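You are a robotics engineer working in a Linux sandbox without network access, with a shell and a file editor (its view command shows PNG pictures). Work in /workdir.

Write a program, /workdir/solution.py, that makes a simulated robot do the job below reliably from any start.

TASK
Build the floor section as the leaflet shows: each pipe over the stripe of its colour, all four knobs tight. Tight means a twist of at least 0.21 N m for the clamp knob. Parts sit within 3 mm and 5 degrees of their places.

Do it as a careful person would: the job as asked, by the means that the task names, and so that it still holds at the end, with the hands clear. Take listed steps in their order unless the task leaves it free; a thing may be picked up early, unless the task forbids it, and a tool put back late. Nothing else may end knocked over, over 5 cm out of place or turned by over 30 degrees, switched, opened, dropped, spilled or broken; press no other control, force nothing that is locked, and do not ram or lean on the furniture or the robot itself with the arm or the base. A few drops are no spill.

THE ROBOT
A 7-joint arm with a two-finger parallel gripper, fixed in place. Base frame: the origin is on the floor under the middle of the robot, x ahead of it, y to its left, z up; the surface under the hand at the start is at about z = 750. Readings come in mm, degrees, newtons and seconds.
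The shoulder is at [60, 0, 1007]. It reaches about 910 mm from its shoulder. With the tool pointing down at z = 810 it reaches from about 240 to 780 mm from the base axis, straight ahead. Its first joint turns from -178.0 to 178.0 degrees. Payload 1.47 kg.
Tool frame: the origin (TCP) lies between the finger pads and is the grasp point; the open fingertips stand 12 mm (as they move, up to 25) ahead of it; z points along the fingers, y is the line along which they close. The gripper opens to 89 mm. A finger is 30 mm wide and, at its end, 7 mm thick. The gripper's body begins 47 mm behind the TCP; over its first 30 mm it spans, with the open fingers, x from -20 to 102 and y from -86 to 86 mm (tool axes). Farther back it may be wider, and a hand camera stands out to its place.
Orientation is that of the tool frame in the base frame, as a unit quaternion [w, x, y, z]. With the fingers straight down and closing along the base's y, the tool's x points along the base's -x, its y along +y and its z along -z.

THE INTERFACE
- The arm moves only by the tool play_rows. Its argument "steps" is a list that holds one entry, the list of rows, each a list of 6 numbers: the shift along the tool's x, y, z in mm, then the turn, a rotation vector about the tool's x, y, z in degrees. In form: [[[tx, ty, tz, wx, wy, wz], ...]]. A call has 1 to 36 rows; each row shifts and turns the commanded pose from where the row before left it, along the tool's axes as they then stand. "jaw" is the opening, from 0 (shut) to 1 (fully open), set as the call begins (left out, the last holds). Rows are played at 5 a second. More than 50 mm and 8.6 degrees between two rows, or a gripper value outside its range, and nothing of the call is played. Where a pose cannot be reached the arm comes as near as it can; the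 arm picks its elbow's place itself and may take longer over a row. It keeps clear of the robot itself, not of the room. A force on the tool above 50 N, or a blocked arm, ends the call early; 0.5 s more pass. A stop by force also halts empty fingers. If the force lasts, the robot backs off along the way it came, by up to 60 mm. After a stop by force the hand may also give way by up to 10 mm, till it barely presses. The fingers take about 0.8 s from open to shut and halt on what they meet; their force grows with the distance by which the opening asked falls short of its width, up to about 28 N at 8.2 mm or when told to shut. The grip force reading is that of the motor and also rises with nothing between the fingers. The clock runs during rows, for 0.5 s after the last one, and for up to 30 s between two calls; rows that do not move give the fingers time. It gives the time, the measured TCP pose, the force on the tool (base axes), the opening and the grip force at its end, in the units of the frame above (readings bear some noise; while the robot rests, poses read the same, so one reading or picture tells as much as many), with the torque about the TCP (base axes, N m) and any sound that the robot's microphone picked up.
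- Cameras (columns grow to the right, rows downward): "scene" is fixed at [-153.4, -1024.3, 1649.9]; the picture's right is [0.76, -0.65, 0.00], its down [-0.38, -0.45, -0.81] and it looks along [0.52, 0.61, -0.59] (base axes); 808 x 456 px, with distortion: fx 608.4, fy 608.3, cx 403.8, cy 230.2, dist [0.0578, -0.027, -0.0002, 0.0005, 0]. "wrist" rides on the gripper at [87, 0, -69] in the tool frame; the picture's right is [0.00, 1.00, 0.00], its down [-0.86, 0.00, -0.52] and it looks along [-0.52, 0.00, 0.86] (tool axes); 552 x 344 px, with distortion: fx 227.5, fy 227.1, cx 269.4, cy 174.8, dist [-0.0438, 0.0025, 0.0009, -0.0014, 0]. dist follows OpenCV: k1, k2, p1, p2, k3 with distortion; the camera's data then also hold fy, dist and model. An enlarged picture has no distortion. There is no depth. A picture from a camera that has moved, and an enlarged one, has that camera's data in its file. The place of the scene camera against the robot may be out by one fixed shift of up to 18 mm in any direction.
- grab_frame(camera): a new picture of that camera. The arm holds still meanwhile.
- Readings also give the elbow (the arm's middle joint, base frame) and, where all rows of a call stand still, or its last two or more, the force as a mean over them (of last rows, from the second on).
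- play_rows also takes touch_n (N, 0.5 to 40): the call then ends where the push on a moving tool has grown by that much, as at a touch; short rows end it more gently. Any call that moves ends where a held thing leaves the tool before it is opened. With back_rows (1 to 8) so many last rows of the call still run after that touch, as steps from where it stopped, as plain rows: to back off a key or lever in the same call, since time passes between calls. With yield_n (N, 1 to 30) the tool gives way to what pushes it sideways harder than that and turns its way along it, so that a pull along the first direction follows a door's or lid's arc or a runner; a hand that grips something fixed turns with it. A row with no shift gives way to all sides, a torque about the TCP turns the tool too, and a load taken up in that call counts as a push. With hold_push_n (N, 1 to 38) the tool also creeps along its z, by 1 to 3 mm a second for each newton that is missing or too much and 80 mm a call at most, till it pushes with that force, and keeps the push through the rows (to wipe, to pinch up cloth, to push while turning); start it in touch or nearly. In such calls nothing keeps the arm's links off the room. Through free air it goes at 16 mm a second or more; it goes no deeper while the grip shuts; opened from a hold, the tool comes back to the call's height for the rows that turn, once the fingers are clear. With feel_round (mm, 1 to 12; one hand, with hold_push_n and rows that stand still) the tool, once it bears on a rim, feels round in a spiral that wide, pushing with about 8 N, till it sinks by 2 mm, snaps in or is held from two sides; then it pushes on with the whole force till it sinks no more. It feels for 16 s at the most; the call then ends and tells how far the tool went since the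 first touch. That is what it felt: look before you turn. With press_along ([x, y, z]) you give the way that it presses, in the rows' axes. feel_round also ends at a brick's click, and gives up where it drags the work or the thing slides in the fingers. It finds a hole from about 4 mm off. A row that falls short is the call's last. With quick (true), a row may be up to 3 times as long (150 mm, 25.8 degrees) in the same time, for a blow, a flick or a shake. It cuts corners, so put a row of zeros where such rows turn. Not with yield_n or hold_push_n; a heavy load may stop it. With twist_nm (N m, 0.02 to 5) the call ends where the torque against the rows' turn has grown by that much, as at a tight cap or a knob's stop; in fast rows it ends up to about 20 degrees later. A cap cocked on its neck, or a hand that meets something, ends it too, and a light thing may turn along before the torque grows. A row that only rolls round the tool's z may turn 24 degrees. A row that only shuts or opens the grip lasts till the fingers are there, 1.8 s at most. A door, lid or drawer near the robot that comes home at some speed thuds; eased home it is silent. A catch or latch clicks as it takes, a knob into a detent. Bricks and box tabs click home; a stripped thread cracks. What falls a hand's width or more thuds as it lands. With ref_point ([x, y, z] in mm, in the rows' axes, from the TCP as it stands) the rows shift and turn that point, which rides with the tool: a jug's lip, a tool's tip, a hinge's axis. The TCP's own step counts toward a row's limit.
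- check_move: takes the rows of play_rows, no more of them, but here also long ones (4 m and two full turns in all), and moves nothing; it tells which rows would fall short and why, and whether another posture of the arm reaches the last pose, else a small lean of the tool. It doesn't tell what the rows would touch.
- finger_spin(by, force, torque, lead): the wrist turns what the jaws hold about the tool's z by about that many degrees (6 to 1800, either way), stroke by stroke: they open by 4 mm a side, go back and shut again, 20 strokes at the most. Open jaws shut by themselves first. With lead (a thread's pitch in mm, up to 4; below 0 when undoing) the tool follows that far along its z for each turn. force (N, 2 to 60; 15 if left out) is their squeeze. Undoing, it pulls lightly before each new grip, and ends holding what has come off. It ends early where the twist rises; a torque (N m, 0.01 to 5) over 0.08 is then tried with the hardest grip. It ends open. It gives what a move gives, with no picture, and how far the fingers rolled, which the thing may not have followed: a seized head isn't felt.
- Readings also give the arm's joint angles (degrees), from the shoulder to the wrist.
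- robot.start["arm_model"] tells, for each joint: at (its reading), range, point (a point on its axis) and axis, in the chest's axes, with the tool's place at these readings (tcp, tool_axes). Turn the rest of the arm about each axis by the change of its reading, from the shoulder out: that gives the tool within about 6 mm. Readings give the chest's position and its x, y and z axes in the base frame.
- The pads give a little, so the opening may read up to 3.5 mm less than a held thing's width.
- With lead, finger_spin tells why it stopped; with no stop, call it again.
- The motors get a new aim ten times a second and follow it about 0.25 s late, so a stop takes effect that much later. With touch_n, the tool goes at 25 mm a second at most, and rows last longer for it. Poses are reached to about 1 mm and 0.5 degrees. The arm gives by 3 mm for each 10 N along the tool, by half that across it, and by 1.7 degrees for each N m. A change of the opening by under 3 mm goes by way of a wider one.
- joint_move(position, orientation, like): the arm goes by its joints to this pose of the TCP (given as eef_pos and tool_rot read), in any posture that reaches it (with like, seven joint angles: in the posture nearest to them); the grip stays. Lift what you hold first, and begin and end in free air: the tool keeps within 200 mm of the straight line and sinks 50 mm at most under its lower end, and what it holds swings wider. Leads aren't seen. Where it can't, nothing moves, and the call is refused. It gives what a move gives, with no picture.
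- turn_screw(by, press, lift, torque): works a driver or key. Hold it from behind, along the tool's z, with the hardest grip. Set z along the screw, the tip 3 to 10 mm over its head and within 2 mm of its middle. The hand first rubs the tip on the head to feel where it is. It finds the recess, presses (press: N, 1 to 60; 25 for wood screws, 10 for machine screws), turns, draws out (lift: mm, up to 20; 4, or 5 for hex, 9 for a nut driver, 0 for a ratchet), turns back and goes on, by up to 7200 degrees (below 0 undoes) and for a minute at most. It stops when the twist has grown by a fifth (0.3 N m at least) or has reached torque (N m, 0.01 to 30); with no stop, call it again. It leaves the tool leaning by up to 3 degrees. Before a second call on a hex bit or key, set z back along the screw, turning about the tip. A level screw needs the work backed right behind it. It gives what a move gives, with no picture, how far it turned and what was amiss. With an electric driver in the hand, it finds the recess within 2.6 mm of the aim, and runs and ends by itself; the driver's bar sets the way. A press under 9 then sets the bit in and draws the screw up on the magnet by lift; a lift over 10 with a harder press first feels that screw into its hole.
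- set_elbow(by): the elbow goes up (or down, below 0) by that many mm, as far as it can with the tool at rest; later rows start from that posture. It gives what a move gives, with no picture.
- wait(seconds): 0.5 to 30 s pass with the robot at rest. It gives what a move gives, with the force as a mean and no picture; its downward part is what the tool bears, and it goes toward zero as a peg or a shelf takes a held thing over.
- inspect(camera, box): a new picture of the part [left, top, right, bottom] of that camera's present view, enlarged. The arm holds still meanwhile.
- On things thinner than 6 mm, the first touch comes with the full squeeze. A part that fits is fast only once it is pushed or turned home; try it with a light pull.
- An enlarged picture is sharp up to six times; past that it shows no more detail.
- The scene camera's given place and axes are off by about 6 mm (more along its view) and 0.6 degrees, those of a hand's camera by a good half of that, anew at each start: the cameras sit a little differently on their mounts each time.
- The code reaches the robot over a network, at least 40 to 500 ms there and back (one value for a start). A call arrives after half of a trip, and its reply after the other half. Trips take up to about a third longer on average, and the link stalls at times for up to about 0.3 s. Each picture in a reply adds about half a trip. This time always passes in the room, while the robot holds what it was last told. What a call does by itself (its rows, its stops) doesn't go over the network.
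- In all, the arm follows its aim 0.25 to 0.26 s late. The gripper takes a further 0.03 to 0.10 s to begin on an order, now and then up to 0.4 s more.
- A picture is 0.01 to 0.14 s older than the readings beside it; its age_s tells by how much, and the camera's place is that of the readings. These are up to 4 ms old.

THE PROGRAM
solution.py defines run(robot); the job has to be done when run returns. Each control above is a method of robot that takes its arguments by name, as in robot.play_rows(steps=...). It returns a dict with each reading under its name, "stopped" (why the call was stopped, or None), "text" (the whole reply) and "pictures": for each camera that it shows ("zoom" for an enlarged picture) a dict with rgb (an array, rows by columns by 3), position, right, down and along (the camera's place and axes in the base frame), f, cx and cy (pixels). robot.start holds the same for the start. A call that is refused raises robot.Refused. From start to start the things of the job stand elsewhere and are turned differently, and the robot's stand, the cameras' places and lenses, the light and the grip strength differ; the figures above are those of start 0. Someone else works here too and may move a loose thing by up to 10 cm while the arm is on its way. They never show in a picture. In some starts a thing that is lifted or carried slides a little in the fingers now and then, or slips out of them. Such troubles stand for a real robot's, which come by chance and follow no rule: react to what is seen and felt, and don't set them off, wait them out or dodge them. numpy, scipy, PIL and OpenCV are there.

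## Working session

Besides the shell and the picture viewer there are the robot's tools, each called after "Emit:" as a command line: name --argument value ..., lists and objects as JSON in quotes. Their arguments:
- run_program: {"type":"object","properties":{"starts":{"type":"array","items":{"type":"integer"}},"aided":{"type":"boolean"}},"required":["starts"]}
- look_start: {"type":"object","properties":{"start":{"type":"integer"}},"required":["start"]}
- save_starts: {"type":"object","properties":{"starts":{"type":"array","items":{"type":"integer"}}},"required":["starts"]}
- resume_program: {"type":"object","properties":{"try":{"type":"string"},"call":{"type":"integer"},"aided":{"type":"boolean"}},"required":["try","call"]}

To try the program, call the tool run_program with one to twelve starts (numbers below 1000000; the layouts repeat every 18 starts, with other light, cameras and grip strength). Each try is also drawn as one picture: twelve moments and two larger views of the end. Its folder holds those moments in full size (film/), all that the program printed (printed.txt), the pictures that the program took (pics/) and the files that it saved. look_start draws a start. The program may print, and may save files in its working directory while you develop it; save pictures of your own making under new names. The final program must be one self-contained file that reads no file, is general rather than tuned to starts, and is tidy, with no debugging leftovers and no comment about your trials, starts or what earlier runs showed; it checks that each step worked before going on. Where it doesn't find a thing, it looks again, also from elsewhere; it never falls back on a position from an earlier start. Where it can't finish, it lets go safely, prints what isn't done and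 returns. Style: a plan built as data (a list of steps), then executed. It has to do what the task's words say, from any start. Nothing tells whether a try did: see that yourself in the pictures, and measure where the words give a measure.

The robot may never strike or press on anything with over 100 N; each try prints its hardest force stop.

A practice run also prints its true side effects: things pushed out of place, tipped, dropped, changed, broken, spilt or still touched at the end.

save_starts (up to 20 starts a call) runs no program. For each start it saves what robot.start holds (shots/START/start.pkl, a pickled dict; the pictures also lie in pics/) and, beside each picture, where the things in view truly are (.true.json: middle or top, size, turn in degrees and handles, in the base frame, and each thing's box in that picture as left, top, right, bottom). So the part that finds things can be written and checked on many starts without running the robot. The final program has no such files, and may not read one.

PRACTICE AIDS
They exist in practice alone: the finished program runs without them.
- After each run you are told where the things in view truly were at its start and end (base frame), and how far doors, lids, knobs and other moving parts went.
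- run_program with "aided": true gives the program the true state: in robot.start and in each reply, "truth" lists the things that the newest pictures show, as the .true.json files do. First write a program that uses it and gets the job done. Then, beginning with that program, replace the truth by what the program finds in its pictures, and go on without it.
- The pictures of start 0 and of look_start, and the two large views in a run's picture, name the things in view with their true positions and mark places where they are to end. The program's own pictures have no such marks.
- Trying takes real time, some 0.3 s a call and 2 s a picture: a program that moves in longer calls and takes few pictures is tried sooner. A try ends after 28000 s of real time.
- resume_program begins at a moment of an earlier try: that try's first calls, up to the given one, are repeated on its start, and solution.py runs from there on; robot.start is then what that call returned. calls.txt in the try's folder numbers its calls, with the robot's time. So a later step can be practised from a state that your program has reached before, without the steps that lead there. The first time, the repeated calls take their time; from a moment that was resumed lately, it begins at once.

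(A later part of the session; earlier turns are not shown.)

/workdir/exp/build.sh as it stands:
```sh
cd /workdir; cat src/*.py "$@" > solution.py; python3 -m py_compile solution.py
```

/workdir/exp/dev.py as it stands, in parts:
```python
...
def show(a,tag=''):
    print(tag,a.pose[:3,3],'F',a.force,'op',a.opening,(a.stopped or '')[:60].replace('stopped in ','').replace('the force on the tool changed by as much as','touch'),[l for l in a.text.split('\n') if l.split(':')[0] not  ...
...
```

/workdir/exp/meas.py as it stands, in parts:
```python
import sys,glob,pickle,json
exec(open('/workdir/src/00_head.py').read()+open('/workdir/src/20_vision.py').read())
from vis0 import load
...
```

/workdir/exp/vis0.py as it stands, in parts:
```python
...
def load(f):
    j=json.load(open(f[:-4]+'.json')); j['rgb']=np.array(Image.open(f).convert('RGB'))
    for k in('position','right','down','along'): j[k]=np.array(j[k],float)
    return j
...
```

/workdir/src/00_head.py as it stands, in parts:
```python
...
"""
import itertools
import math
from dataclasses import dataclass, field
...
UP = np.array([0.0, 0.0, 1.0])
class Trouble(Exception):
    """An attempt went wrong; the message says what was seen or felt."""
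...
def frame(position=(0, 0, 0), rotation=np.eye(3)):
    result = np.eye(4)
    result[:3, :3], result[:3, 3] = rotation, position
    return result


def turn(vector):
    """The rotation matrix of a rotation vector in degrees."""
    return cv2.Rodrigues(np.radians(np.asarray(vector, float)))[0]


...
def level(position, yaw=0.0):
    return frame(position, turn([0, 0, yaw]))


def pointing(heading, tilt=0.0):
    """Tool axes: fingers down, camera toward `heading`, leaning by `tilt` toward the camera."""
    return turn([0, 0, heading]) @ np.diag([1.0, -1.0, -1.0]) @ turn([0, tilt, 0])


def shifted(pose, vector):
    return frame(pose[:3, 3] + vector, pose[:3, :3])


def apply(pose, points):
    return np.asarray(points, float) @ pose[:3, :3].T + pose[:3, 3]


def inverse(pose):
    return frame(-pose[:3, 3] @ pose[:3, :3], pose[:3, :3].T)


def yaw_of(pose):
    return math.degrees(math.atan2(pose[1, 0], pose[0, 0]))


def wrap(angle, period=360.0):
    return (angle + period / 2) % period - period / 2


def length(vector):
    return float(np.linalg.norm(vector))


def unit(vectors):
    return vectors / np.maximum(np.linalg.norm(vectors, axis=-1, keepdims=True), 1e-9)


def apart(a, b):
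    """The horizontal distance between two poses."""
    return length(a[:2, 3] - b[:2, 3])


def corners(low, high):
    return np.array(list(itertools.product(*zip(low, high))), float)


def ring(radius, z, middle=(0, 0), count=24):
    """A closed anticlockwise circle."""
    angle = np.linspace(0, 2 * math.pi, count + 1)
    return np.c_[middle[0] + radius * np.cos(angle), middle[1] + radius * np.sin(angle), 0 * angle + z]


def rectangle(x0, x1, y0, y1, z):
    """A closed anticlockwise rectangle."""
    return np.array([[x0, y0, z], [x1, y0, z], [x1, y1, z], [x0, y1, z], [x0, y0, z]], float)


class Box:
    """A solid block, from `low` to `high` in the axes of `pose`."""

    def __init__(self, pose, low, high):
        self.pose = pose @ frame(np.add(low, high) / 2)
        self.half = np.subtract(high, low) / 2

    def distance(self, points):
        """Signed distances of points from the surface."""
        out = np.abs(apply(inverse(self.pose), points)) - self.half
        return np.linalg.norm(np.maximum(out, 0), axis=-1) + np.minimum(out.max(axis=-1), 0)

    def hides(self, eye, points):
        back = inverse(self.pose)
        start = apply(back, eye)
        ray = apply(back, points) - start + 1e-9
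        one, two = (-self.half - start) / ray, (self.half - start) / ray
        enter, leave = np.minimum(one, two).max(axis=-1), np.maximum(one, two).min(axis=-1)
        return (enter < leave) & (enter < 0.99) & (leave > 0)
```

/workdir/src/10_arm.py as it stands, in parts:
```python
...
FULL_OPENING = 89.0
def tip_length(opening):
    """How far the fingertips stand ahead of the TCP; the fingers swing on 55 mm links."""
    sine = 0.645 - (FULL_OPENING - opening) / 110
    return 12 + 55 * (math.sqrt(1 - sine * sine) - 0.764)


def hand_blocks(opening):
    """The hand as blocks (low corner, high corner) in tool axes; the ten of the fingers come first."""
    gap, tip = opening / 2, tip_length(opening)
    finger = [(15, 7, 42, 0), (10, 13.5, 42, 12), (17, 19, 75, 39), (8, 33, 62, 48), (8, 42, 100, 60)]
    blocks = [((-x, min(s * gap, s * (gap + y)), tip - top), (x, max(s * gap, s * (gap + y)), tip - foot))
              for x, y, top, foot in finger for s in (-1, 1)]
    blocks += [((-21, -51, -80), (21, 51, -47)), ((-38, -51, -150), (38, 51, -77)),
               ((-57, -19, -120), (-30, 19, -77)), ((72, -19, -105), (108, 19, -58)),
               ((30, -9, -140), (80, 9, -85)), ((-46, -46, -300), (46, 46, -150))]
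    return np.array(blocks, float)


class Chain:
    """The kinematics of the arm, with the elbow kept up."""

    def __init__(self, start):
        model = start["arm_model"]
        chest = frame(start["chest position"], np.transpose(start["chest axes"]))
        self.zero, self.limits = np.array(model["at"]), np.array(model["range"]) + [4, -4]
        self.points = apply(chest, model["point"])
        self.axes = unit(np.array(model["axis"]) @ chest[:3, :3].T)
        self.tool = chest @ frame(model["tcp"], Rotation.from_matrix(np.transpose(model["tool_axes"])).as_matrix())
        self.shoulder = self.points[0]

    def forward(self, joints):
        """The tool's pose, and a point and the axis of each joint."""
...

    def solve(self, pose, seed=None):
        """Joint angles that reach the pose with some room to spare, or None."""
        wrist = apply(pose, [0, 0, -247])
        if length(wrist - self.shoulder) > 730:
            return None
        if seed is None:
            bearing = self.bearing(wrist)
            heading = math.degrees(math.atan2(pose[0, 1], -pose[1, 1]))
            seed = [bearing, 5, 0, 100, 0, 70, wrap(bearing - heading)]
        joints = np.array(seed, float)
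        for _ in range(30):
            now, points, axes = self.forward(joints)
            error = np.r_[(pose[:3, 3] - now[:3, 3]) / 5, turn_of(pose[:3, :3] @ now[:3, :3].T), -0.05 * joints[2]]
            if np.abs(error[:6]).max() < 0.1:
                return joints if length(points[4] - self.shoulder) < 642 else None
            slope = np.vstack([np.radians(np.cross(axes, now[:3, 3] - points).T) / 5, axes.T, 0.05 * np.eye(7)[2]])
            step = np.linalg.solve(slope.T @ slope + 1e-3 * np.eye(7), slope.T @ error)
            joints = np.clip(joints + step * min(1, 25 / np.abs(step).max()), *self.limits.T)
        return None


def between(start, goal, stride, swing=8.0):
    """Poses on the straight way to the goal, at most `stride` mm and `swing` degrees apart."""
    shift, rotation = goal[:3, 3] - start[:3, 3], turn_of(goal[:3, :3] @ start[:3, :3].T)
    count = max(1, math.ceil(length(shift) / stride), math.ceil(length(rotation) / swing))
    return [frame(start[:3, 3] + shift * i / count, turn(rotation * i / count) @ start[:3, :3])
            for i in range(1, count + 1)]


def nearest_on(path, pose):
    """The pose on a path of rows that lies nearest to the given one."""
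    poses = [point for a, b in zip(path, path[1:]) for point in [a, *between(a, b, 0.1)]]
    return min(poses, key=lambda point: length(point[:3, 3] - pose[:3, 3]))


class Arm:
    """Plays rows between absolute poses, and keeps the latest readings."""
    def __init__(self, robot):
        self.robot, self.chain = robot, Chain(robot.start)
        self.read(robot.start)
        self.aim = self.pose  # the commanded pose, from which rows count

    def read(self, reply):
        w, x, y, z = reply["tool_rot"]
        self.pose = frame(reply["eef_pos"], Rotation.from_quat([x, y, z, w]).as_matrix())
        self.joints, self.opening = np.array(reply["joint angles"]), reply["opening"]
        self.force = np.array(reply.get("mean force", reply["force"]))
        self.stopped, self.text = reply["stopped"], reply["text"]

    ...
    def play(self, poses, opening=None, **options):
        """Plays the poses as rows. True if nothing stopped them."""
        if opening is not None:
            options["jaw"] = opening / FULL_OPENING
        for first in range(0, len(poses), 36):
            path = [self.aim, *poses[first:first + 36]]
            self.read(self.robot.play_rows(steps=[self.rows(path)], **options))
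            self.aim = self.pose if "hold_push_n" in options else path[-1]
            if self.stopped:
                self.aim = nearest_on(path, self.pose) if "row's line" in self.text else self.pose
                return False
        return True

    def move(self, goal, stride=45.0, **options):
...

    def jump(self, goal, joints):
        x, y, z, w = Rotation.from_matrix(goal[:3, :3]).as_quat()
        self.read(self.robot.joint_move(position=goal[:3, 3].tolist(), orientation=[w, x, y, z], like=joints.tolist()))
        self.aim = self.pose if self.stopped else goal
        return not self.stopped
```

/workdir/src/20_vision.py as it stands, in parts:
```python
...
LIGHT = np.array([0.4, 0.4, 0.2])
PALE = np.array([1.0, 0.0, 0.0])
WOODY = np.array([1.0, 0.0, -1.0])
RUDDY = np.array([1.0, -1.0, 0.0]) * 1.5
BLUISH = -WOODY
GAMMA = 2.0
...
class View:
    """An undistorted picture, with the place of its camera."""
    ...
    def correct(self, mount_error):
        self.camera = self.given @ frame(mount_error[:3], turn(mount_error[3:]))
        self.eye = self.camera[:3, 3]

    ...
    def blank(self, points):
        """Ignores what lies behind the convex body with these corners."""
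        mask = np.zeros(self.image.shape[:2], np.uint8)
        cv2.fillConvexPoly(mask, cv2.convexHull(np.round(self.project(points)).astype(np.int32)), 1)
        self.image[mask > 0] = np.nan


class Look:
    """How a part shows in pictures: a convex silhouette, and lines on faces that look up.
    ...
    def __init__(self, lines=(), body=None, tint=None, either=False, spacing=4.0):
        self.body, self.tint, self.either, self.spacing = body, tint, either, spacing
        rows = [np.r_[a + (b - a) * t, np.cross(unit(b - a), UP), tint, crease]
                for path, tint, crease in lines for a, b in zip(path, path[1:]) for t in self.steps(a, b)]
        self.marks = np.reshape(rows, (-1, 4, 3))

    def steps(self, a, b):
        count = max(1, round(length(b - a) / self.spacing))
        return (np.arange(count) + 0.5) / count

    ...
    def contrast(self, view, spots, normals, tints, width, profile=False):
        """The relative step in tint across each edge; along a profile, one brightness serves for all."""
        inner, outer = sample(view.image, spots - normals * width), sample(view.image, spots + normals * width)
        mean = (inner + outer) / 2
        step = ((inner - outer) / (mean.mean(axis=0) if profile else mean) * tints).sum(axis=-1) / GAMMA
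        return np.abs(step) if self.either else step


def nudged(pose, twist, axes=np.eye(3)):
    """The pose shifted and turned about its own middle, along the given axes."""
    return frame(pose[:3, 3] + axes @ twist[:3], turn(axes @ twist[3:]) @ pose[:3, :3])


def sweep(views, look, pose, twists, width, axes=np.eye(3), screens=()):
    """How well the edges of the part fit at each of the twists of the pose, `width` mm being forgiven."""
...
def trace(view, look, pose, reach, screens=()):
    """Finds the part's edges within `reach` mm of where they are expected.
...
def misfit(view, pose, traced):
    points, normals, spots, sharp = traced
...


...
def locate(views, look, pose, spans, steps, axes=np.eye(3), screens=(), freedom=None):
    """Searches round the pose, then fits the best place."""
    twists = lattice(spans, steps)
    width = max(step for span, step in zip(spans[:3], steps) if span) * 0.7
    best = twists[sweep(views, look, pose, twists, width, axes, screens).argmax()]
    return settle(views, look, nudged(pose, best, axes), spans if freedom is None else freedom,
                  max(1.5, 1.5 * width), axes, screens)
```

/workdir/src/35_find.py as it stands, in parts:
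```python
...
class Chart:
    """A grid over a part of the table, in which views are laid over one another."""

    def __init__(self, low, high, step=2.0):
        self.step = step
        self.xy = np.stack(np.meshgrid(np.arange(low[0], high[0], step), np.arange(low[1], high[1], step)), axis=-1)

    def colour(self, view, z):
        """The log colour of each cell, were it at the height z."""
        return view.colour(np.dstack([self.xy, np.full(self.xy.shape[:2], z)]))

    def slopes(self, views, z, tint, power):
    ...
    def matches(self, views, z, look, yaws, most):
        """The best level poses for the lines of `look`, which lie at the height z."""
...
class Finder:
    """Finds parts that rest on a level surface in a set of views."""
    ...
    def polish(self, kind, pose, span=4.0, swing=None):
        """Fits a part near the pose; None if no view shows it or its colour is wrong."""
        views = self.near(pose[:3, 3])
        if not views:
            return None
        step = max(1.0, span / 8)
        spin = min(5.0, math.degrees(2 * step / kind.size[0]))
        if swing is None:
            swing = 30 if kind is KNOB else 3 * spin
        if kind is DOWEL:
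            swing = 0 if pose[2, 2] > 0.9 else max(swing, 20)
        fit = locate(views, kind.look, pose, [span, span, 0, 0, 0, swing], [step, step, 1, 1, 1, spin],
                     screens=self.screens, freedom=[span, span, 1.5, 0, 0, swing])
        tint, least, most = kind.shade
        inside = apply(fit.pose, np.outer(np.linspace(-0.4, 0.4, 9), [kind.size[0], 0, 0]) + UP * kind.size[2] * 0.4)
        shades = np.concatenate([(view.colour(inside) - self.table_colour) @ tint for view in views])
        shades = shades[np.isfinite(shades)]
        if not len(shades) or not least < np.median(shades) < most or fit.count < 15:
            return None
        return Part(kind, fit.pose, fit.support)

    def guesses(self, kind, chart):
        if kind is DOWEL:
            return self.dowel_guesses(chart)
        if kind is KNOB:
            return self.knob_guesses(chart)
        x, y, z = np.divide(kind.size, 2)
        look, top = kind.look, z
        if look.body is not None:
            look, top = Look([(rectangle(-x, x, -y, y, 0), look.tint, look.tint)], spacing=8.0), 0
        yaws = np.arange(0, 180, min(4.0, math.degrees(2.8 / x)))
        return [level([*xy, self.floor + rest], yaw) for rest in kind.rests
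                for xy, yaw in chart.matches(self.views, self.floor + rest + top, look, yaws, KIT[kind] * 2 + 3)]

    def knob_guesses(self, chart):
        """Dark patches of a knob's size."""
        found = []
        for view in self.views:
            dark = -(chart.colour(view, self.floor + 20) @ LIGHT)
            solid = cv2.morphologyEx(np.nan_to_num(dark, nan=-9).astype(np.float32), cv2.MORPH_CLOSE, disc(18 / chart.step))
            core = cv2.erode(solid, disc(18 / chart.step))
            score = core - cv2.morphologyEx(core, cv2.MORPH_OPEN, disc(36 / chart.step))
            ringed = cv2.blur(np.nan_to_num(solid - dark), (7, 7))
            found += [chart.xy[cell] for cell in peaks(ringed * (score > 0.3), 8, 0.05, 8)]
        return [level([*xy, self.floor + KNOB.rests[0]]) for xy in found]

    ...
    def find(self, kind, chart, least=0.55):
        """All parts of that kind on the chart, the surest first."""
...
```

Emit:
run_program --starts '[0]'

```text
start 0: the program ran to its end; ended at 8 s after 85 calls; force stops 0; side effects: none; picture: runs/013_start0/film.png
truly, at the start (base frame, mm): floor section base middle [568.0, -47.0, 808.0], turned -85.0 degrees; fluted dowel middle [420.0, 187.0, 770.0], turned 3.0 degrees; fluted dowel middle [442.0, 423.0, 770.0], turned -107.0 degrees; fluted dowel middle [760.0, 332.0, 770.0], turned -59.0 degrees; fluted dowel middle [492.0, 447.0, 770.0], turned 45.0 degrees; fluted dowel middle [474.0, 250.0, 770.0], turned 153.0 degrees; fluted dowel middle [555.0, 413.0, 770.0], turned -50.0 degrees; notched joist middle [542.0, 167.0, 781.0], turned -86.0 degrees; pipe guard middle [486.0, -413.0, 759.0], turned -95.0 degrees; notched joist middle [643.0, 257.0, 781.0], turned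 78.0 degrees; pipe guard middle [647.0, -545.0, 759.0], turned 123.0 degrees; notched joist middle [615.0, 341.0, 781.0], turned -92.0 degrees; pipe guard middle [468.0, -507.0, 759.0], turned 6.0 degrees; red pipe middle [350.0, -45.0, 766.0], turned -90.0 degrees; blue pipe middle [396.0, -45.0, 766.0], turned -90.0 degrees; floor batten middle [516.0, -256.0, 759.0], turned -4.0 degrees
truly, at the end (base frame, mm): floor section base middle [568.0, -47.0, 808.0], turned -85.0 degrees; fluted dowel middle [420.0, 187.0, 770.0], turned 3.0 degrees; fluted dowel middle [442.0, 423.0, 770.0], turned -107.0 degrees; fluted dowel middle [760.0, 332.0, 770.0], turned -59.0 degrees; fluted dowel middle [492.0, 447.0, 770.0], turned 45.0 degrees; fluted dowel middle [474.0, 250.0, 770.0], turned 153.0 degrees; notched joist middle [542.0, 167.0, 781.0], turned -86.0 degrees; pipe guard middle [486.0, -413.0, 759.0], turned -95.0 degrees; notched joist middle [643.0, 257.0, 781.0], turned 78.0 degrees; pipe guard middle [647.0, -545.0, 759.0], turned 123.0 degrees; notched joist middle [615.0, 341.0, 781.0], turned -92.0 degrees; pipe guard middle [468.0, -507.0, 759.0], turned 6.0 degrees; red pipe middle [350.0, -45.0, 766.0], turned -90.0 degrees; blue pipe middle [396.0, -45.0, 766.0], turned -90.0 degrees; floor batten middle [516.0, -256.0, 759.0], turned -4.0 degrees; floor batten middle [519.0, -344.0, 759.0], turned 1.0 degrees
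{'stopped': None, 'text': 'would fall short: row 1 (row 1: joint 2, 4 at its end (1 is at the shoulder); short by 32.0 mm and 0.0 degrees; another posture of the arm reaches the last pose)', 'would fall short': 'row 1 (row 1: joint 2, 4 at its end (1 is at the shoulder); short by 32.0 mm and 0.0 degrees; another posture of the arm reaches the last pose)'}
0 0 800  130:NO* 150:NO* 170:ok* 190:ok* 210:ok* 240:ok
0 0 930  130:ok 150:ok 170:ok 190:ok 210:ok 240:ok
every row is in reach
0 -10 800  130:ok* 150:ok* 170:ok* 190:ok 210:ok 240:ok
0 -10 930  130:ok 150:ok 170:ok 190:ok 210:ok 240:ok
every row is in reach
0 -20 800  130:ok* 150:ok 170:ok 190:ok 210:ok 240:ok
0 -20 930  130:ok 150:ok 170:ok 190:ok 210:ok 240:ok
every row is in reach
0 -30 800  130:ok 150:ok 170:ok 190:ok 210:ok 240:ok
0 -30 930  130:ok 150:ok 170:ok 190:ok 210:ok 240:ok
would fall short: row 1 (row 1: joint 2, 4 at its end (1 is at the shoulder); short by 31.0 mm and 9.0 degrees; no clear posture reaches the last pose from here; it does with the tool turned by [-9.0, 29.0, 0.0] degrees about the base axes)
90 0 800  130:NO* 150:NO* 170:ok* 190:ok* 210:ok* 240:ok
90 0 930  130:NO 150:ok 170:ok 190:ok 210:ok 240:ok
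would fall short: row 1 (row 1: joint 2, 4 at its end (1 is at the shoulder); short by 30.0 mm and 14.0 degrees; no clear posture reaches the last pose from here; it does with the tool turned by [-15.0, 3.0, 0.0] degrees about the base axes)
150 0 800  130:NO* 150:NO* 170:ok* 190:ok* 210:ok* 240:ok
150 0 930  130:NO 150:ok 170:ok 190:ok 210:ok 240:ok
every row is in reach
150 20 800  130:ok* 150:ok 170:ok 190:ok 210:ok 240:ok
150 20 930  130:ok 150:ok 170:ok 190:ok 210:ok 240:ok
```

View /workdir/pics/m.png

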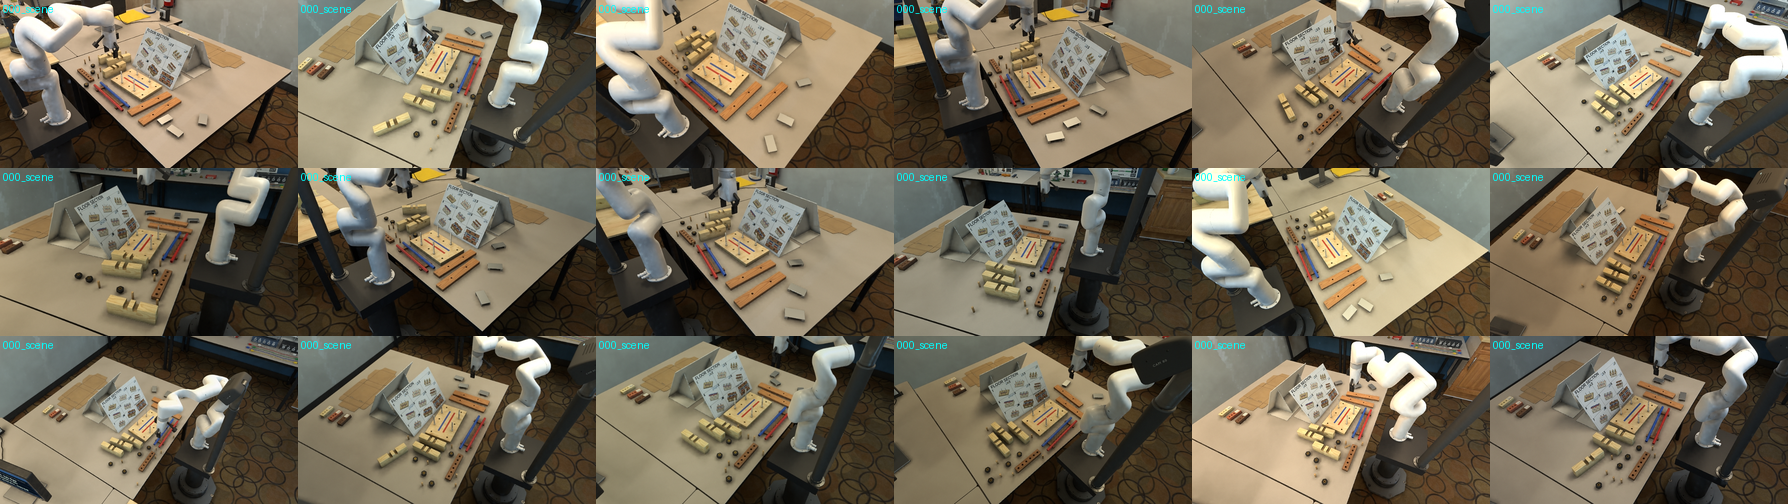

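```bash
cd /workdir && cat > exp/ik1.py <<'E'
import pickle
exec(''.join(open(f'/workdir/src/{n}.py').read() for n in('00_head','10_arm')))
np.set_printoptions(suppress=True,linewidth=200,precision=1)
for i in (0,4,9):
    s=pickle.load(open(f'shots/{i}/start.pkl','rb')); c=Chain(s); print(s['arm_model']['range'],c.shoulder,s['eef_pos'],s['tool_rot'],s['joint angles'])
s=pickle.load(open(f'shots/0/start.pkl','rb')); c=Chain(s)
print(c.forward([0,0,0,90,0,90,0])[1])
for r in (300,240,225,210,190,170):
    for seed in (None,[0,-20,0,30,0,50,0],[-30,-20,30,30,0,50,0]):
        print(r,c.solve(frame([60+r,0,790],pointing(0)),seed),end=' | ')
    print()
print({k:(v if k!='rgb' else v.shape) for k,v in s['pictures']['wrist'].items()})
E
python3 exp/ik1.py
```

```text
[[-175.0, 175.0], [-116.0, 118.0], [-175.0, 175.0], [-3.0, 181.0], [-175.0, 175.0], [-95.0, 178.0], [-175.0, 175.0]] [  60.    -0.2 1007. ] [460.5, 46.0, 994.7] [0.0, 0.0, 1.0, 0.0] [67.6, -24.7, -53.2, 125.9, -20.7, 70.7, -155.8]
[[-175.0, 175.0], [-116.0, 118.0], [-175.0, 175.0], [-3.0, 181.0], [-175.0, 175.0], [-95.0, 178.0], [-175.0, 175.0]] [  60.1    0.1 1006.9] [461.8, 32.8, 1013.0] [0.0, 0.0, 1.0, 0.0] [52.9, -20.1, -42.4, 123.9, -14.1, 71.8, -163.2]
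[[-175.0, 175.0], [-116.0, 118.0], [-175.0, 175.0], [-3.0, 181.0], [-175.0, 175.0], [-95.0, 178.0], [-175.0, 175.0]] [  59.9   -0.1 1006.9] [468.5, -256.1, 997.5] [0.0, 0.0, 1.0, 0.0] [-26.5, 1.3, -5.6, 110.3, 0.1, 68.3, 147.8]
[[  60.    -0.2 1007. ]
 [  60.    -0.2 1007. ]
 [  60.    -0.2 1300. ]
 [ 112.4   -0.2 1300. ]
 [ 454.9   -0.1 1377.5]
 [ 454.9   -0.1 1377.5]
 [ 531.    -0.  1280.5]]
300 [  0.  -10.7  -0.  163.2   0.   27.4   0. ] | 300 [  0.  -10.7   0.  163.2   0.   27.4   0. ] | 300 [ -0.  -10.9   0.  163.3   0.   27.6   0. ] | 
240 [  0.  -24.5  -0.  174.7   0.   29.8   0. ] | 240 [  0.  -24.5   0.  174.6   0.   29.8   0. ] | 240 [  0.1 -24.4  -0.1 174.6  -0.   29.7   0.1] | 
225 None | 225 None | 225 None | 
210 None | 210 None | 210 None | 
190 None | 190 None | 190 None | 
170 None | 170 None | 170 None | 
{'position': array([ 372.3,   46.2, 1064.1]), 'right': array([-0.,  1., -0.]), 'down': array([0.9, 0. , 0.5]), 'along': array([ 0.5, -0. , -0.9]), 'f': 227.5, 'cx': 269.4, 'cy': 174.8, 'fy': 227.1, 'dist': array([-0.,  0.,  0., -0.,  0.]), 'model': 'radial', 'age_s': 0.035, 'rgb': (344, 552, 3)}
```

```bash
cd /workdir && python3 - <<'E'
import re
def sub(f,old,new,n=1):
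    s=open(f).read(); assert old in s,(f,old); open(f,'w').write(s.replace(old,new) if n==0 else s.replace(old,new,n))
# head
sub('src/00_head.py','import itertools\n','import copy\nimport functools\nimport itertools\n')
sub('src/00_head.py','''        self.half = np.subtract(high, low) / 2

''','''        self.half = np.subtract(high, low) / 2
        self.corners = apply(pose, corners(low, high))
        self.low, self.high = self.corners.min(axis=0), self.corners.max(axis=0)

''')
sub('src/00_head.py','''class Box:''','''def shell(low, high, spacing):
    """Points all over the faces of a block."""
    lines = [np.linspace(a, b, math.ceil((b - a) / spacing) + 1) for a, b in zip(low, high)]
    grid = np.stack(np.meshgrid(*lines), axis=-1).reshape(-1, 3)
    return grid[((grid == low) | (grid == high)).any(axis=1)]


class Box:''')
open('src/00_head.py','a').write('''

def clearance(points, boxes, most=25.0):
    """How far each point is from the nearest of the boxes, up to `most`."""
    least = np.full(len(points), most)
    low, high = points.min(axis=0) - most, points.max(axis=0) + most
    for box in boxes:
        if (box.low < high).all() and (box.high > low).all():
            near = ((points > box.low - most) & (points < box.high + most)).all(axis=1)
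            least[near] = np.minimum(least[near], box.distance(points[near]))
    return least
''')
s=open('src/10_arm.py').read()
a=s.index('def hand_blocks'); b=s.index('class Chain')
s=s[:a]+'''def finger_blocks(opening):
    """The fingers and their links as blocks (low corner, high corner) in tool axes, the tips first."""
    gap, tip = opening / 2, tip_length(opening)
    finger = [(10, 7, 4, 0), (15, 7, 42, 3.5), (10, 13.5, 42, 12), (17, 19, 75, 39), (8, 33, 62, 48), (8, 42, 100, 60)]
    return [((-x, min(s * gap, s * (gap + y)), tip - top), (x, max(s * gap, s * (gap + y)), tip - foot))
            for x, y, top, foot in finger for s in (-1, 1)]


BODY_BLOCKS = [((-21, -51, -80), (21, 51, -47)), ((-38, -51, -150), (38, 51, -77)), ((-57, -19, -120), (-30, 19, -77)),
               ((72, -19, -105), (108, 19, -58)), ((30, -9, -140), (80, 9, -85)), ((-46, -46, -300), (46, 46, -150))]


@functools.cache
def hand_points(opening):
    """Points on the fingertips, and points on the rest of the hand."""
    fingers = finger_blocks(opening)
    return (np.vstack([shell(*block, 4) for block in fingers[:6]]),
            np.vstack([shell(*block, 10) for block in fingers[6:] + BODY_BLOCKS[:-1]] + [shell(*BODY_BLOCKS[-1], 20)]))


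'''+s[b:]
s=s.replace('+ [4, -4]','+ [3, -3]')
s=s.replace('''    def solve(self''','''    def polar(self, pose):
        """Radius, bearing, height, heading against the bearing, and the two angles of lean."""
        bearing = self.bearing(pose[:3, 3])
        local = turn([0, 0, -bearing]) @ pose[:3, :3]
        lean = unit(np.cross(local[:, 2], UP)) * math.degrees(math.acos(min(1, -local[2, 2])))
        return np.r_[self.radius(pose[:3, 3]), bearing, pose[2, 3], yaw_of(turn(-lean) @ local), lean[:2]]

    def from_polar(self, polar):
        radius, bearing, z, heading, *lean = polar
        return level([*self.shoulder[:2], z], bearing) @ frame([radius, 0, 0], turn([*lean, 0]) @ pointing(heading))

    def solve(self''')
s=s.replace('''            heading = math.degrees(math.atan2(pose[0, 1], -pose[1, 1]))
            seed = [bearing, 5, 0, 100, 0, 70, wrap(bearing - heading)]''','''            seed = [bearing, 5, 0, 100, 0, 70, -self.polar(pose)[3]]''')
s=s.replace('''        self.aim = self.pose  # the commanded pose, from which rows count
''','''        self.aim = self.pose  # the commanded pose, from which rows count
        self.aim_known = True
''')
s=s.replace('''            self.aim = self.pose if "hold_push_n" in options else path[-1]
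            if self.stopped:
                self.aim = nearest_on(path, self.pose) if "row's line" in self.text else self.pose
                return False
        return True
''','''            if "row's line" in self.text:
                self.aim = nearest_on(path, self.pose)
            elif self.stopped or "hold_push_n" in options:
                self.aim, self.aim_known = self.pose, False
            else:
                self.aim = path[-1]
            if self.stopped:
                return False
        return True
''')
s=s[:s.index('    def jump')]+'''    def spin(self, **options):
        self.read(self.robot.finger_spin(**options))
        self.aim, self.aim_known = self.pose, False

    def jump(self, goal):
        """Goes by the joints, into the posture with the elbow up; the aim is then known again."""
        joints = self.chain.solve(goal)
        if joints is None:
            return
        x, y, z, w = Rotation.from_matrix(goal[:3, :3]).as_quat()
        try:
            self.read(self.robot.joint_move(position=goal[:3, 3].tolist(), orientation=[w, x, y, z], like=joints.tolist()))
        except self.robot.Refused:
            return
        self.aim, self.aim_known = (self.pose, False) if self.stopped else (goal, True)
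'''
open('src/10_arm.py','w').write(s)
# vision
sub('src/20_vision.py','''        self.body, self.tint, self.either, self.spacing = body, tint, either, spacing
''','''        self.lines, self.body, self.tint, self.either, self.spacing = list(lines), body, tint, either, spacing
''')
sub('src/20_vision.py','''    def steps(self''','''    def anywhere(self):
        """The same look, for a part in front of things of any colour."""
        look = copy.copy(self)
        look.either = True
        return look

    def steps(self''')
sub('src/20_vision.py','''        step = ((inner - outer) / (mean.mean(axis=0) if profile else mean) * tints).sum(axis=-1) / GAMMA
        return np.abs(step) if self.either else step
''','''        step = (inner - outer) / (mean.mean(axis=0) if profile else mean) / GAMMA
        return np.sqrt((step ** 2).mean(axis=-1)) if self.either else (step * tints).sum(axis=-1)
''')
sub('src/20_vision.py','''    best = twists[sweep(views, look, pose, twists, width, axes, screens).argmax()]
''','''    scores = [sweep(views, look, pose, some, width, axes, screens) for some in np.array_split(twists, len(twists) // 4000 + 1)]
    best = twists[np.concatenate(scores).argmax()]
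''')
E
cat > src/30_parts.py <<'E'


# ----------------------------------------------------------------------------- the kit

TABLE = 750.0  # roughly; the true height is felt
BASE_THICKNESS = 26.0
STUD_HEIGHT = 91.0
JOIST_ROWS = (-125.0, 0.0, 125.0)
BATTEN_ROWS = (68.0, -68.0)
STUDS = [(x, y) for y in BATTEN_ROWS for x in (-60.0, 60.0)]
STRIPE_ROWS = (-18.0, 18.0)  # red, blue


def cylinder(radius, half, chamfer=0.0):
    return np.vstack([ring(r, s * z) for r, z in ((radius, half - chamfer), (radius - chamfer, half)) for s in (-1, 1)])


def knob_rim(z, inset=0.0):
    angle = np.radians(np.add.outer(np.arange(0, 360, 60), [-14, -7, 0, 7, 14]).ravel())
    radius = np.tile([15.9, 16.75, 17.0, 16.75, 15.9], 6) - inset
    return np.c_[radius * np.cos(angle), radius * np.sin(angle), 0 * angle + z]


def stripes(*tints):
    return Look([(rectangle(-100, 100, y - 6, y + 6, 0), tint, tint) for y, tint in zip(STRIPE_ROWS, tints)], spacing=3.0)


STRIPES, COLOURED_STRIPES = stripes(-GREEN, -GREEN), stripes(RUDDY, BLUISH)
BASE_LINES = STRIPES.lines + [(rectangle(-150, 150, -95, 95, 0), WOODY, LIGHT)]
STUD_END = Look(body=cylinder(4, 5, 1), tint=BLUISH, spacing=1.0)
LEAFLET = Look(body=np.array([[x, y, z] for x, z in ((0, 0), (150, 260)) for y in (-210, 210)], float), tint=BLUISH)


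@dataclass(eq=False)
class Kind:
    """A kind of part. Its axes: z up as it stands in the section, x along its greatest width."""
    name: str
    size: tuple
    look: Look
    shade: tuple            # (tint, least, most): its colour against the table's
    round: bool = False     # about its z
    depth: float = 12.0     # how far the fingertips reach down its sides
    offsets: tuple = (0,)   # where along it the fingers may take hold, the best first
    entry: float = 18.0     # how far above its seat it first meets the section
    drop: float = 0.0       # how far above its seat it may be let go
    props: tuple = (0.0,)   # how far off the table it may be found

    def box(self, pose, margin=0.0):
        half = np.divide(self.size, 2) + margin
        return Box(pose, -half, half)

    def turns(self):
        """The turns after which it sits in the same way."""
        yaws = range(0, 360, 15 if self.round else 180)
        flips = (0, 180) if self in (DOWEL, BATTEN) else (0,)
        return [frame(rotation=turn([0, 0, yaw]) @ turn([flip, 0, 0])) for flip in flips for yaw in yaws]


DOWEL = Kind("dowel", (10, 10, 40), Look(body=cylinder(5, 20, 1), tint=WOODY, spacing=2.0), (WOODY, 0.2, 1.2),
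             round=True, depth=17, offsets=(11, -11), drop=7)
JOIST = Kind("joist", (186, 38, 63),
             Look([(rectangle(a, b, -19, 19, 31.5), PALE, PALE) for a, b in ((-93, -26.6), (-9.4, 9.4), (26.6, 93))]),
             (WOODY, 0.03, 0.7), depth=28, offsets=(0, 35, -35, 65, -65), entry=22)
RED_PIPE, BLUE_PIPE = (
    Kind(name, (320, 16, 16), Look(body=cylinder(8, 160)[:, ::-1], tint=tint, spacing=3.0), (tint, 0.6, 9),
         offsets=(74, -74, 140, -140), entry=17, props=(8, 0))
    for name, tint in (("red pipe", RUDDY), ("blue pipe", BLUISH)))
GUARD = Kind("guard", (80, 44, 18.5),
             Look([(rectangle(-40, 40, -22, 22, 9.25), LIGHT, LIGHT)], either=True, spacing=3.0), (WOODY, -1, 0.15),
             depth=5, offsets=(0, 20, -20), entry=17, drop=2.5)
BATTEN = Kind("batten", (300, 50, 18),
              Look([(rectangle(-150, 150, -25, 25, 9), RUDDY, LIGHT)]
                   + [(ring(5.5, 9, (x, 0), 16)[::-1], LIGHT, LIGHT) for x in (-60, 60)], spacing=5.0),
              (RUDDY, 0.2, 1.0), offsets=(0, 25, -25, 90, -90), entry=28)
KNOB = Kind("knob", (33, 33, 22.4),
            Look([(ring(6.3, 11.2, count=20), PALE, PALE), (ring(3.9, 11.2, count=12)[::-1], PALE, PALE)],
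                 body=np.vstack([knob_rim(10.8, 1.5), knob_rim(9.3), knob_rim(-0.7), knob_rim(-2.2, 1.5)]),
                 tint=-LIGHT, spacing=2.0), (LIGHT, -9, 9), round=True, entry=10, drop=7.5)
HOLDER = Kind("dowel holder", (185, 34, 23), Look([(rectangle(-92.5, 92.5, -17, 17, 11.5), RUDDY, LIGHT)]), (RUDDY, 0.2, 1.2))
KIT = {JOIST: 3, BATTEN: 2, RED_PIPE: 1, BLUE_PIPE: 1, HOLDER: 1, GUARD: 3, KNOB: 4, DOWEL: 6}


@dataclass(eq=False)
class Part:
    kind: Kind
    pose: np.ndarray
    support: float = 1.0
    missed: list = field(default_factory=list)  # tool poses at which a grip failed

    def box(self, margin=0.0):
        return self.kind.box(self.pose, margin)

    def upright(self):
        return self.pose[2, 2] > 0.95


@dataclass(eq=False)
class Step:
    """Puts one part of a kind in its seat, a pose in the axes of the base's top face."""
    name: str
    kind: Kind
    seat: np.ndarray


def leaflet_plan():
    """The steps of the leaflet, in its order."""
    holes = [(x, y) for x in JOIST_ROWS for y in (60.0, -60.0)]
    stages = [(DOWEL, [level([x, y, 2]) for x, y in holes]),
              (JOIST, [level([x, 0, 31.5], 90) for x in JOIST_ROWS]),
              (RED_PIPE, [level([0, STRIPE_ROWS[0], 54])]),
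              (BLUE_PIPE, [level([0, STRIPE_ROWS[1], 54])]),
              (GUARD, [level([x, 0, 56], 90) for x in JOIST_ROWS]),
              (BATTEN, [level([0, y, 72]) for y in BATTEN_ROWS]),
              (KNOB, [level([x, y, 92.2]) for x, y in STUDS])]
    return [Step(f"{kind.name} {number}", kind, seat) for kind, seats in stages for number, seat in enumerate(seats, 1)]
E
python3 - <<'E'
def sub(f,old,new):
    s=open(f).read(); assert old in s,(f,old); open(f,'w').write(s.replace(old,new))
sub('/workdir/src/20_vision.py','WOODY = np','GREEN = np.array([0.0, 1.0, 0.0])\nWOODY = np')
f='/workdir/src/35_find.py'
sub(f,'''    def __init__(self, low, high, step=2.0):
        self.step = step
''','''    def __init__(self, low, high, screens=(), step=2.0):
        self.low, self.high, self.screens, self.step = low, high, screens, step
''')
sub(f,'''        return view.colour(np.dstack([self.xy, np.full(self.xy.shape[:2], z)]))
''','''        cells = np.dstack([self.xy, np.full(self.xy.shape[:2], z)])
        colours = view.colour(cells)
        seen = np.isfinite(colours[..., 0])
        for box in self.screens:
            seen[seen] = ~box.hides(view.eye, cells[seen])
        colours[~seen] = np.nan
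        return colours

    def covers(self, pose):
        return bool((pose[:2, 3] > self.low).all() and (pose[:2, 3] < self.high).all())
''')
sub(f,'''        return [level([*xy, self.floor + rest], yaw) for rest in kind.rests
                for xy, yaw in chart.matches(self.views, self.floor + rest + top, look, yaws, KIT[kind] * 2 + 3)]''','''        return [level([*xy, self.floor + prop + z], yaw) for prop in kind.props
                for xy, yaw in chart.matches(self.views, self.floor + prop + z + top, look, yaws, KIT[kind] * 2 + 3)]''')
sub(f,'self.floor + KNOB.rests[0]','self.floor + KNOB.size[2] / 2')
sub(f,'freedom=[span, span, 1.5, 0, 0, swing]','freedom=[span, span, 1.0, 0, 0, swing]')
E
cat > src/40_scene.py <<'E'


# ----------------------------------------------------------------------------- what is known of the table

class Scene:
    def __init__(self, shoulder):
        self.base = None      # the pose of the base's top face
        self.floor = TABLE
        self.table_colour = None
        self.table_outline = None  # a convex area that is surely table
        self.leaflet = []     # boxes
        self.taken = []       # boxes round spots that were seen not to be bare
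        self.loose = []       # parts
        self.built = []       # parts, with poses in the base's axes
        self.column = [Box(frame(shoulder), (-68, -68, -300), (68, 68, -70)),
                       Box(frame(shoulder), (-75, -100, -70), (75, 100, 70))]

    def set_leaflet(self, pose, margin):
        """The leaflet leans back on its stand; the pose is that of its lower edge."""
        wide = 210 + margin
        self.leaflet = [Box(pose @ frame(rotation=turn([0, 30, 0])), (-margin, -wide, 0), (60, wide, 300 + margin)),
                        Box(pose, (70, -wide, 0), (400, wide, 120)), Box(pose, (150, -wide, 0), (400, wide, 265))]

    def section(self):
        """Boxes round the base, its studs and what is built on it."""
        if self.base is None:
            return []
        boxes = [Box(self.base, (-150, -95, -BASE_THICKNESS), (150, 95, 0))]
        for x, y in STUDS:
            boxes += [Box(self.base, (x - r, y - r, 0), (x + r, y + r, top)) for r, top in ((4, STUD_HEIGHT), (7, 7))]
        return boxes + [part.kind.box(self.base @ part.pose) for part in self.built]

    def section_look(self):
        return Look(BASE_LINES + [(apply(part.pose, path), *tints) for part in self.built if not part.kind.look.either
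                                  for path, *tints in part.kind.look.lines])

    def boxes(self, without=None):
        return self.leaflet + self.section() + [part.box() for part in self.loose if part is not without]

    def finder(self, views, without=None):
        return Finder(views, self.table_colour, self.boxes(without), self.floor)

    def of_kind(self, kind):
        return [part for part in self.loose if part.kind is kind]

    def update(self, views, chart, kinds):
        """Replaces what is known of these kinds on the chart by what the views show."""
        self.loose = [part for part in self.loose if not (part.kind in kinds and chart.covers(part.pose))]
        for kind in kinds:
            room = KIT[kind] - sum(part.kind is kind for part in self.built + self.loose)
            self.loose += self.finder(views).find(kind, chart)[:room]

    def free_spots(self, part, chain, most=8):
        """Poses on the table, near the part, where it would stand free and well within reach."""
        kind, boxes = part.kind, self.boxes(part) + self.taken + self.column
        half = np.divide(kind.size, 2) * [1, 1, 0]
        outline = shell(-half, half, 15)
        places = [np.array([x, y, self.floor + kind.size[2] / 2]) for x in range(200, 800, 20) for y in range(-600, 700, 20)]
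        places = sorted((place for place in places if 300 < chain.radius(place) < 640),
                        key=lambda place: length(place - part.pose[:3, 3]))
        spots = []
        for gap in (45, 25):
            for place, yaw in itertools.product(places, [0] if kind.round else range(0, 180, 30)):
                pose = level(place, yaw)
                if any(apart(pose, spot) < 50 and abs(wrap(yaw - yaw_of(spot), 180)) < 45 for spot in spots):
                    continue
                ends = apply(pose, corners(-half, half))
                if all(cv2.pointPolygonTest(self.table_outline, tuple(end[:2]), False) > 0 for end in ends) \
                        and clearance(apply(pose, outline), boxes, gap).min() >= gap and apart(pose, part.pose) > 20:
                    spots.append(pose)
                    if len(spots) == most:
                        return spots
        return spots


# ----------------------------------------------------------------------------- planning grips and ways

TILTS = (0, 10, -10, 20, -20, 30, -30, 40, 50, 60)
RELEASE = 6  # the fingers let go by opening this much wider than the part


@dataclass
class Grip:
    pose: np.ndarray  # of the tool, in the part's axes
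    width: float
    opening: float
    cost: float


@dataclass
class Move:
    part: Part
    grip: Grip
    target: np.ndarray
    cost: float


def grips(part, floor):
    """All the ways to take hold of the part from above, as it rests."""
    kind, axes = part.kind, part.pose[:3, :3]
    rising = int(np.abs(axes[2]).argmax())
    up, height = np.eye(3)[rising] * np.sign(axes[2, rising]), kind.size[rising]
    if kind.round and rising == 2:
        sides = [(turn([0, 0, yaw])[:, 0], kind.size[0], (0,)) for yaw in range(0, 360, 15)]
    else:
        sides = [(np.eye(3)[along] * sign, kind.size[across], kind.offsets if kind.size[along] == max(kind.size) else (0,))
                 for along, across in itertools.permutations({0, 1, 2} - {rising}) if kind.size[across] <= 80
                 for sign in (1, -1)]
    sunk = min(kind.depth * 0.4, height / 2) if height > 16 else height / 2  # the middle of the touch, under the top
    room = part.pose[2, 3] + height / 2 - sunk - floor - 1.0
    bite = min(kind.depth - sunk, room)
    for (along, width, offsets), tilt, spare in itertools.product(sides, TILTS, (14, 7)):
        rotation = np.c_[along, np.cross(along, up), -up] @ turn([0, tilt, 0])
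        sine, cosine = math.sin(math.radians(tilt)), math.cos(math.radians(tilt))
        aside = np.clip(10 - (room - 5 - (bite - 5) * cosine) / max(abs(sine), 1e-6), 0, 10) * -np.sign(tilt)
        for rank, offset in enumerate(offsets):
            touch = along * offset + up * (height / 2 - sunk)
            pose = frame(touch - rotation @ [aside, 0, tip_length(width) - bite], rotation)
            cost = max(tilt, -1.5 * tilt) / 10 + rank + (14 - spare) / 5 + 3 * (width > 60)
            cost += 6 * sum(abs((part.pose @ pose)[:3, 1] @ missed[:3, 1]) > 0.9 and apart(part.pose @ pose, missed) < 15
                            for missed in part.missed)
            yield Grip(pose, width, min(width + spare, FULL_OPENING), cost)


class Planner:
    """Finds grips, viewpoints and ways that the arm reaches and that keep clear of what is known."""

    def __init__(self, chain, scene):
        self.chain, self.scene = chain, scene
        self.load = np.zeros((0, 3))  # points on the part in the hand, in tool axes

    def raised(self, pose):
        """The pose, lifted till hand and load pass over the studs."""
        outline = np.vstack([self.load, *(corners(*block) for block in finger_blocks(40)[:4] + BODY_BLOCKS)])
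        return shifted(pose, UP * max(0.0, self.scene.floor + 142 - apply(pose, outline)[:, 2].min()))

    def arm_is_clear(self, joints):
        elbow, wrist = self.chain.forward(joints)[1][3:5]
        return clearance(np.linspace(elbow, wrist, 8), self.scene.leaflet, 70).min() >= 70

    def strain(self, pose, opening, boxes):
        """The cost of coming down to the pose: infinite if it is out of reach or the hand would touch anything."""
        tips, rest = (apply(pose, points) for points in hand_points(opening))
        if tips[:, 2].min() < self.scene.floor - 0.5 or rest[:, 2].min() < self.scene.floor + 6:
            return math.inf
        joints = self.chain.solve(pose)
        if joints is None or not self.arm_is_clear(joints) or self.chain.solve(self.raised(pose), joints) is None:
            return math.inf
        tip_gap, gap = (min(clearance(points + UP * rise, boxes, 15).min() for rise in (0, 20, 45, 90))
                        for points in (tips, rest))
        if tip_gap < 0.5 or gap < 3.5:
            return math.inf
        return (joints[6] / 110) ** 2 + max(0, 8 - tip_gap) / 4 + (15 - gap) / 4

    def best_move(self, part, targets, drop=0.0, straight=False):
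        """The best grip that takes the part to one of the targets, or None. `straight`: the hand ends upright."""
        boxes = self.scene.boxes(part) + self.scene.column
        best, known = None, {}
        for grip in sorted(grips(part, self.scene.floor), key=lambda grip: grip.cost):
            if best and grip.cost >= best.cost:
                break
            ends = [(target, shifted(target @ grip.pose, UP * drop)) for target in targets]
            ends = [(target, end) for target, end in ends if -end[2, 2] > (0.999 if straight else 0.45)]
            cost = grip.cost + self.strain(part.pose @ grip.pose, grip.opening, boxes + [part.box(-3)]) if ends else math.inf
            for target, end in ends if cost < (best.cost if best else math.inf) else ():
                key = (np.round(end, 2) + 0.0).tobytes()
                if key not in known:
                    known[key] = self.strain(end, grip.width + RELEASE, boxes)
                if cost + known[key] < (best.cost if best else math.inf):
                    best = Move(part, grip, target, cost + known[key])
        return best

    def airy(self, pose, boxes, gap):
        points = apply(pose, np.vstack([self.load, hand_points(50)[1]]))
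        return clearance(points, boxes, gap).min() >= gap

    def viewpoint(self, target, distance, heading, eye):
        """A pose from which the camera, at `eye` in the tool, looks steeply down on the target; or None."""
        bearing, boxes = self.chain.bearing(target), self.scene.leaflet + self.scene.column
        options = itertools.product((heading, bearing, bearing - 50, bearing + 50), range(-24, 49, 8), (19, 8, 30), (1, 0.8))

        def cost(option):
            way, tilt, slant, share = option
            return (abs(wrap(way - heading)) / 50 + abs(slant - tilt) / 12 + abs(tilt) / 16
                    + abs(slant - 19) / 5 + 10 * (1 - share))

        for way, tilt, slant, share in sorted(options, key=cost):
            rotation = pointing(way, tilt)
            ray = rotation @ turn([0, -slant, 0])[:, 2]
            pose = self.raised(frame(target - ray * distance * share - rotation @ eye, rotation))
            joints = self.chain.solve(pose) if self.airy(pose, boxes, 25) else None
            if joints is not None and abs(joints[6]) < 160 and self.arm_is_clear(joints):
                return pose
        return None

    def route(self, start, goal):
        """Rows from one raised pose to another, swinging round the robot and, if need be, drawing in on the way."""
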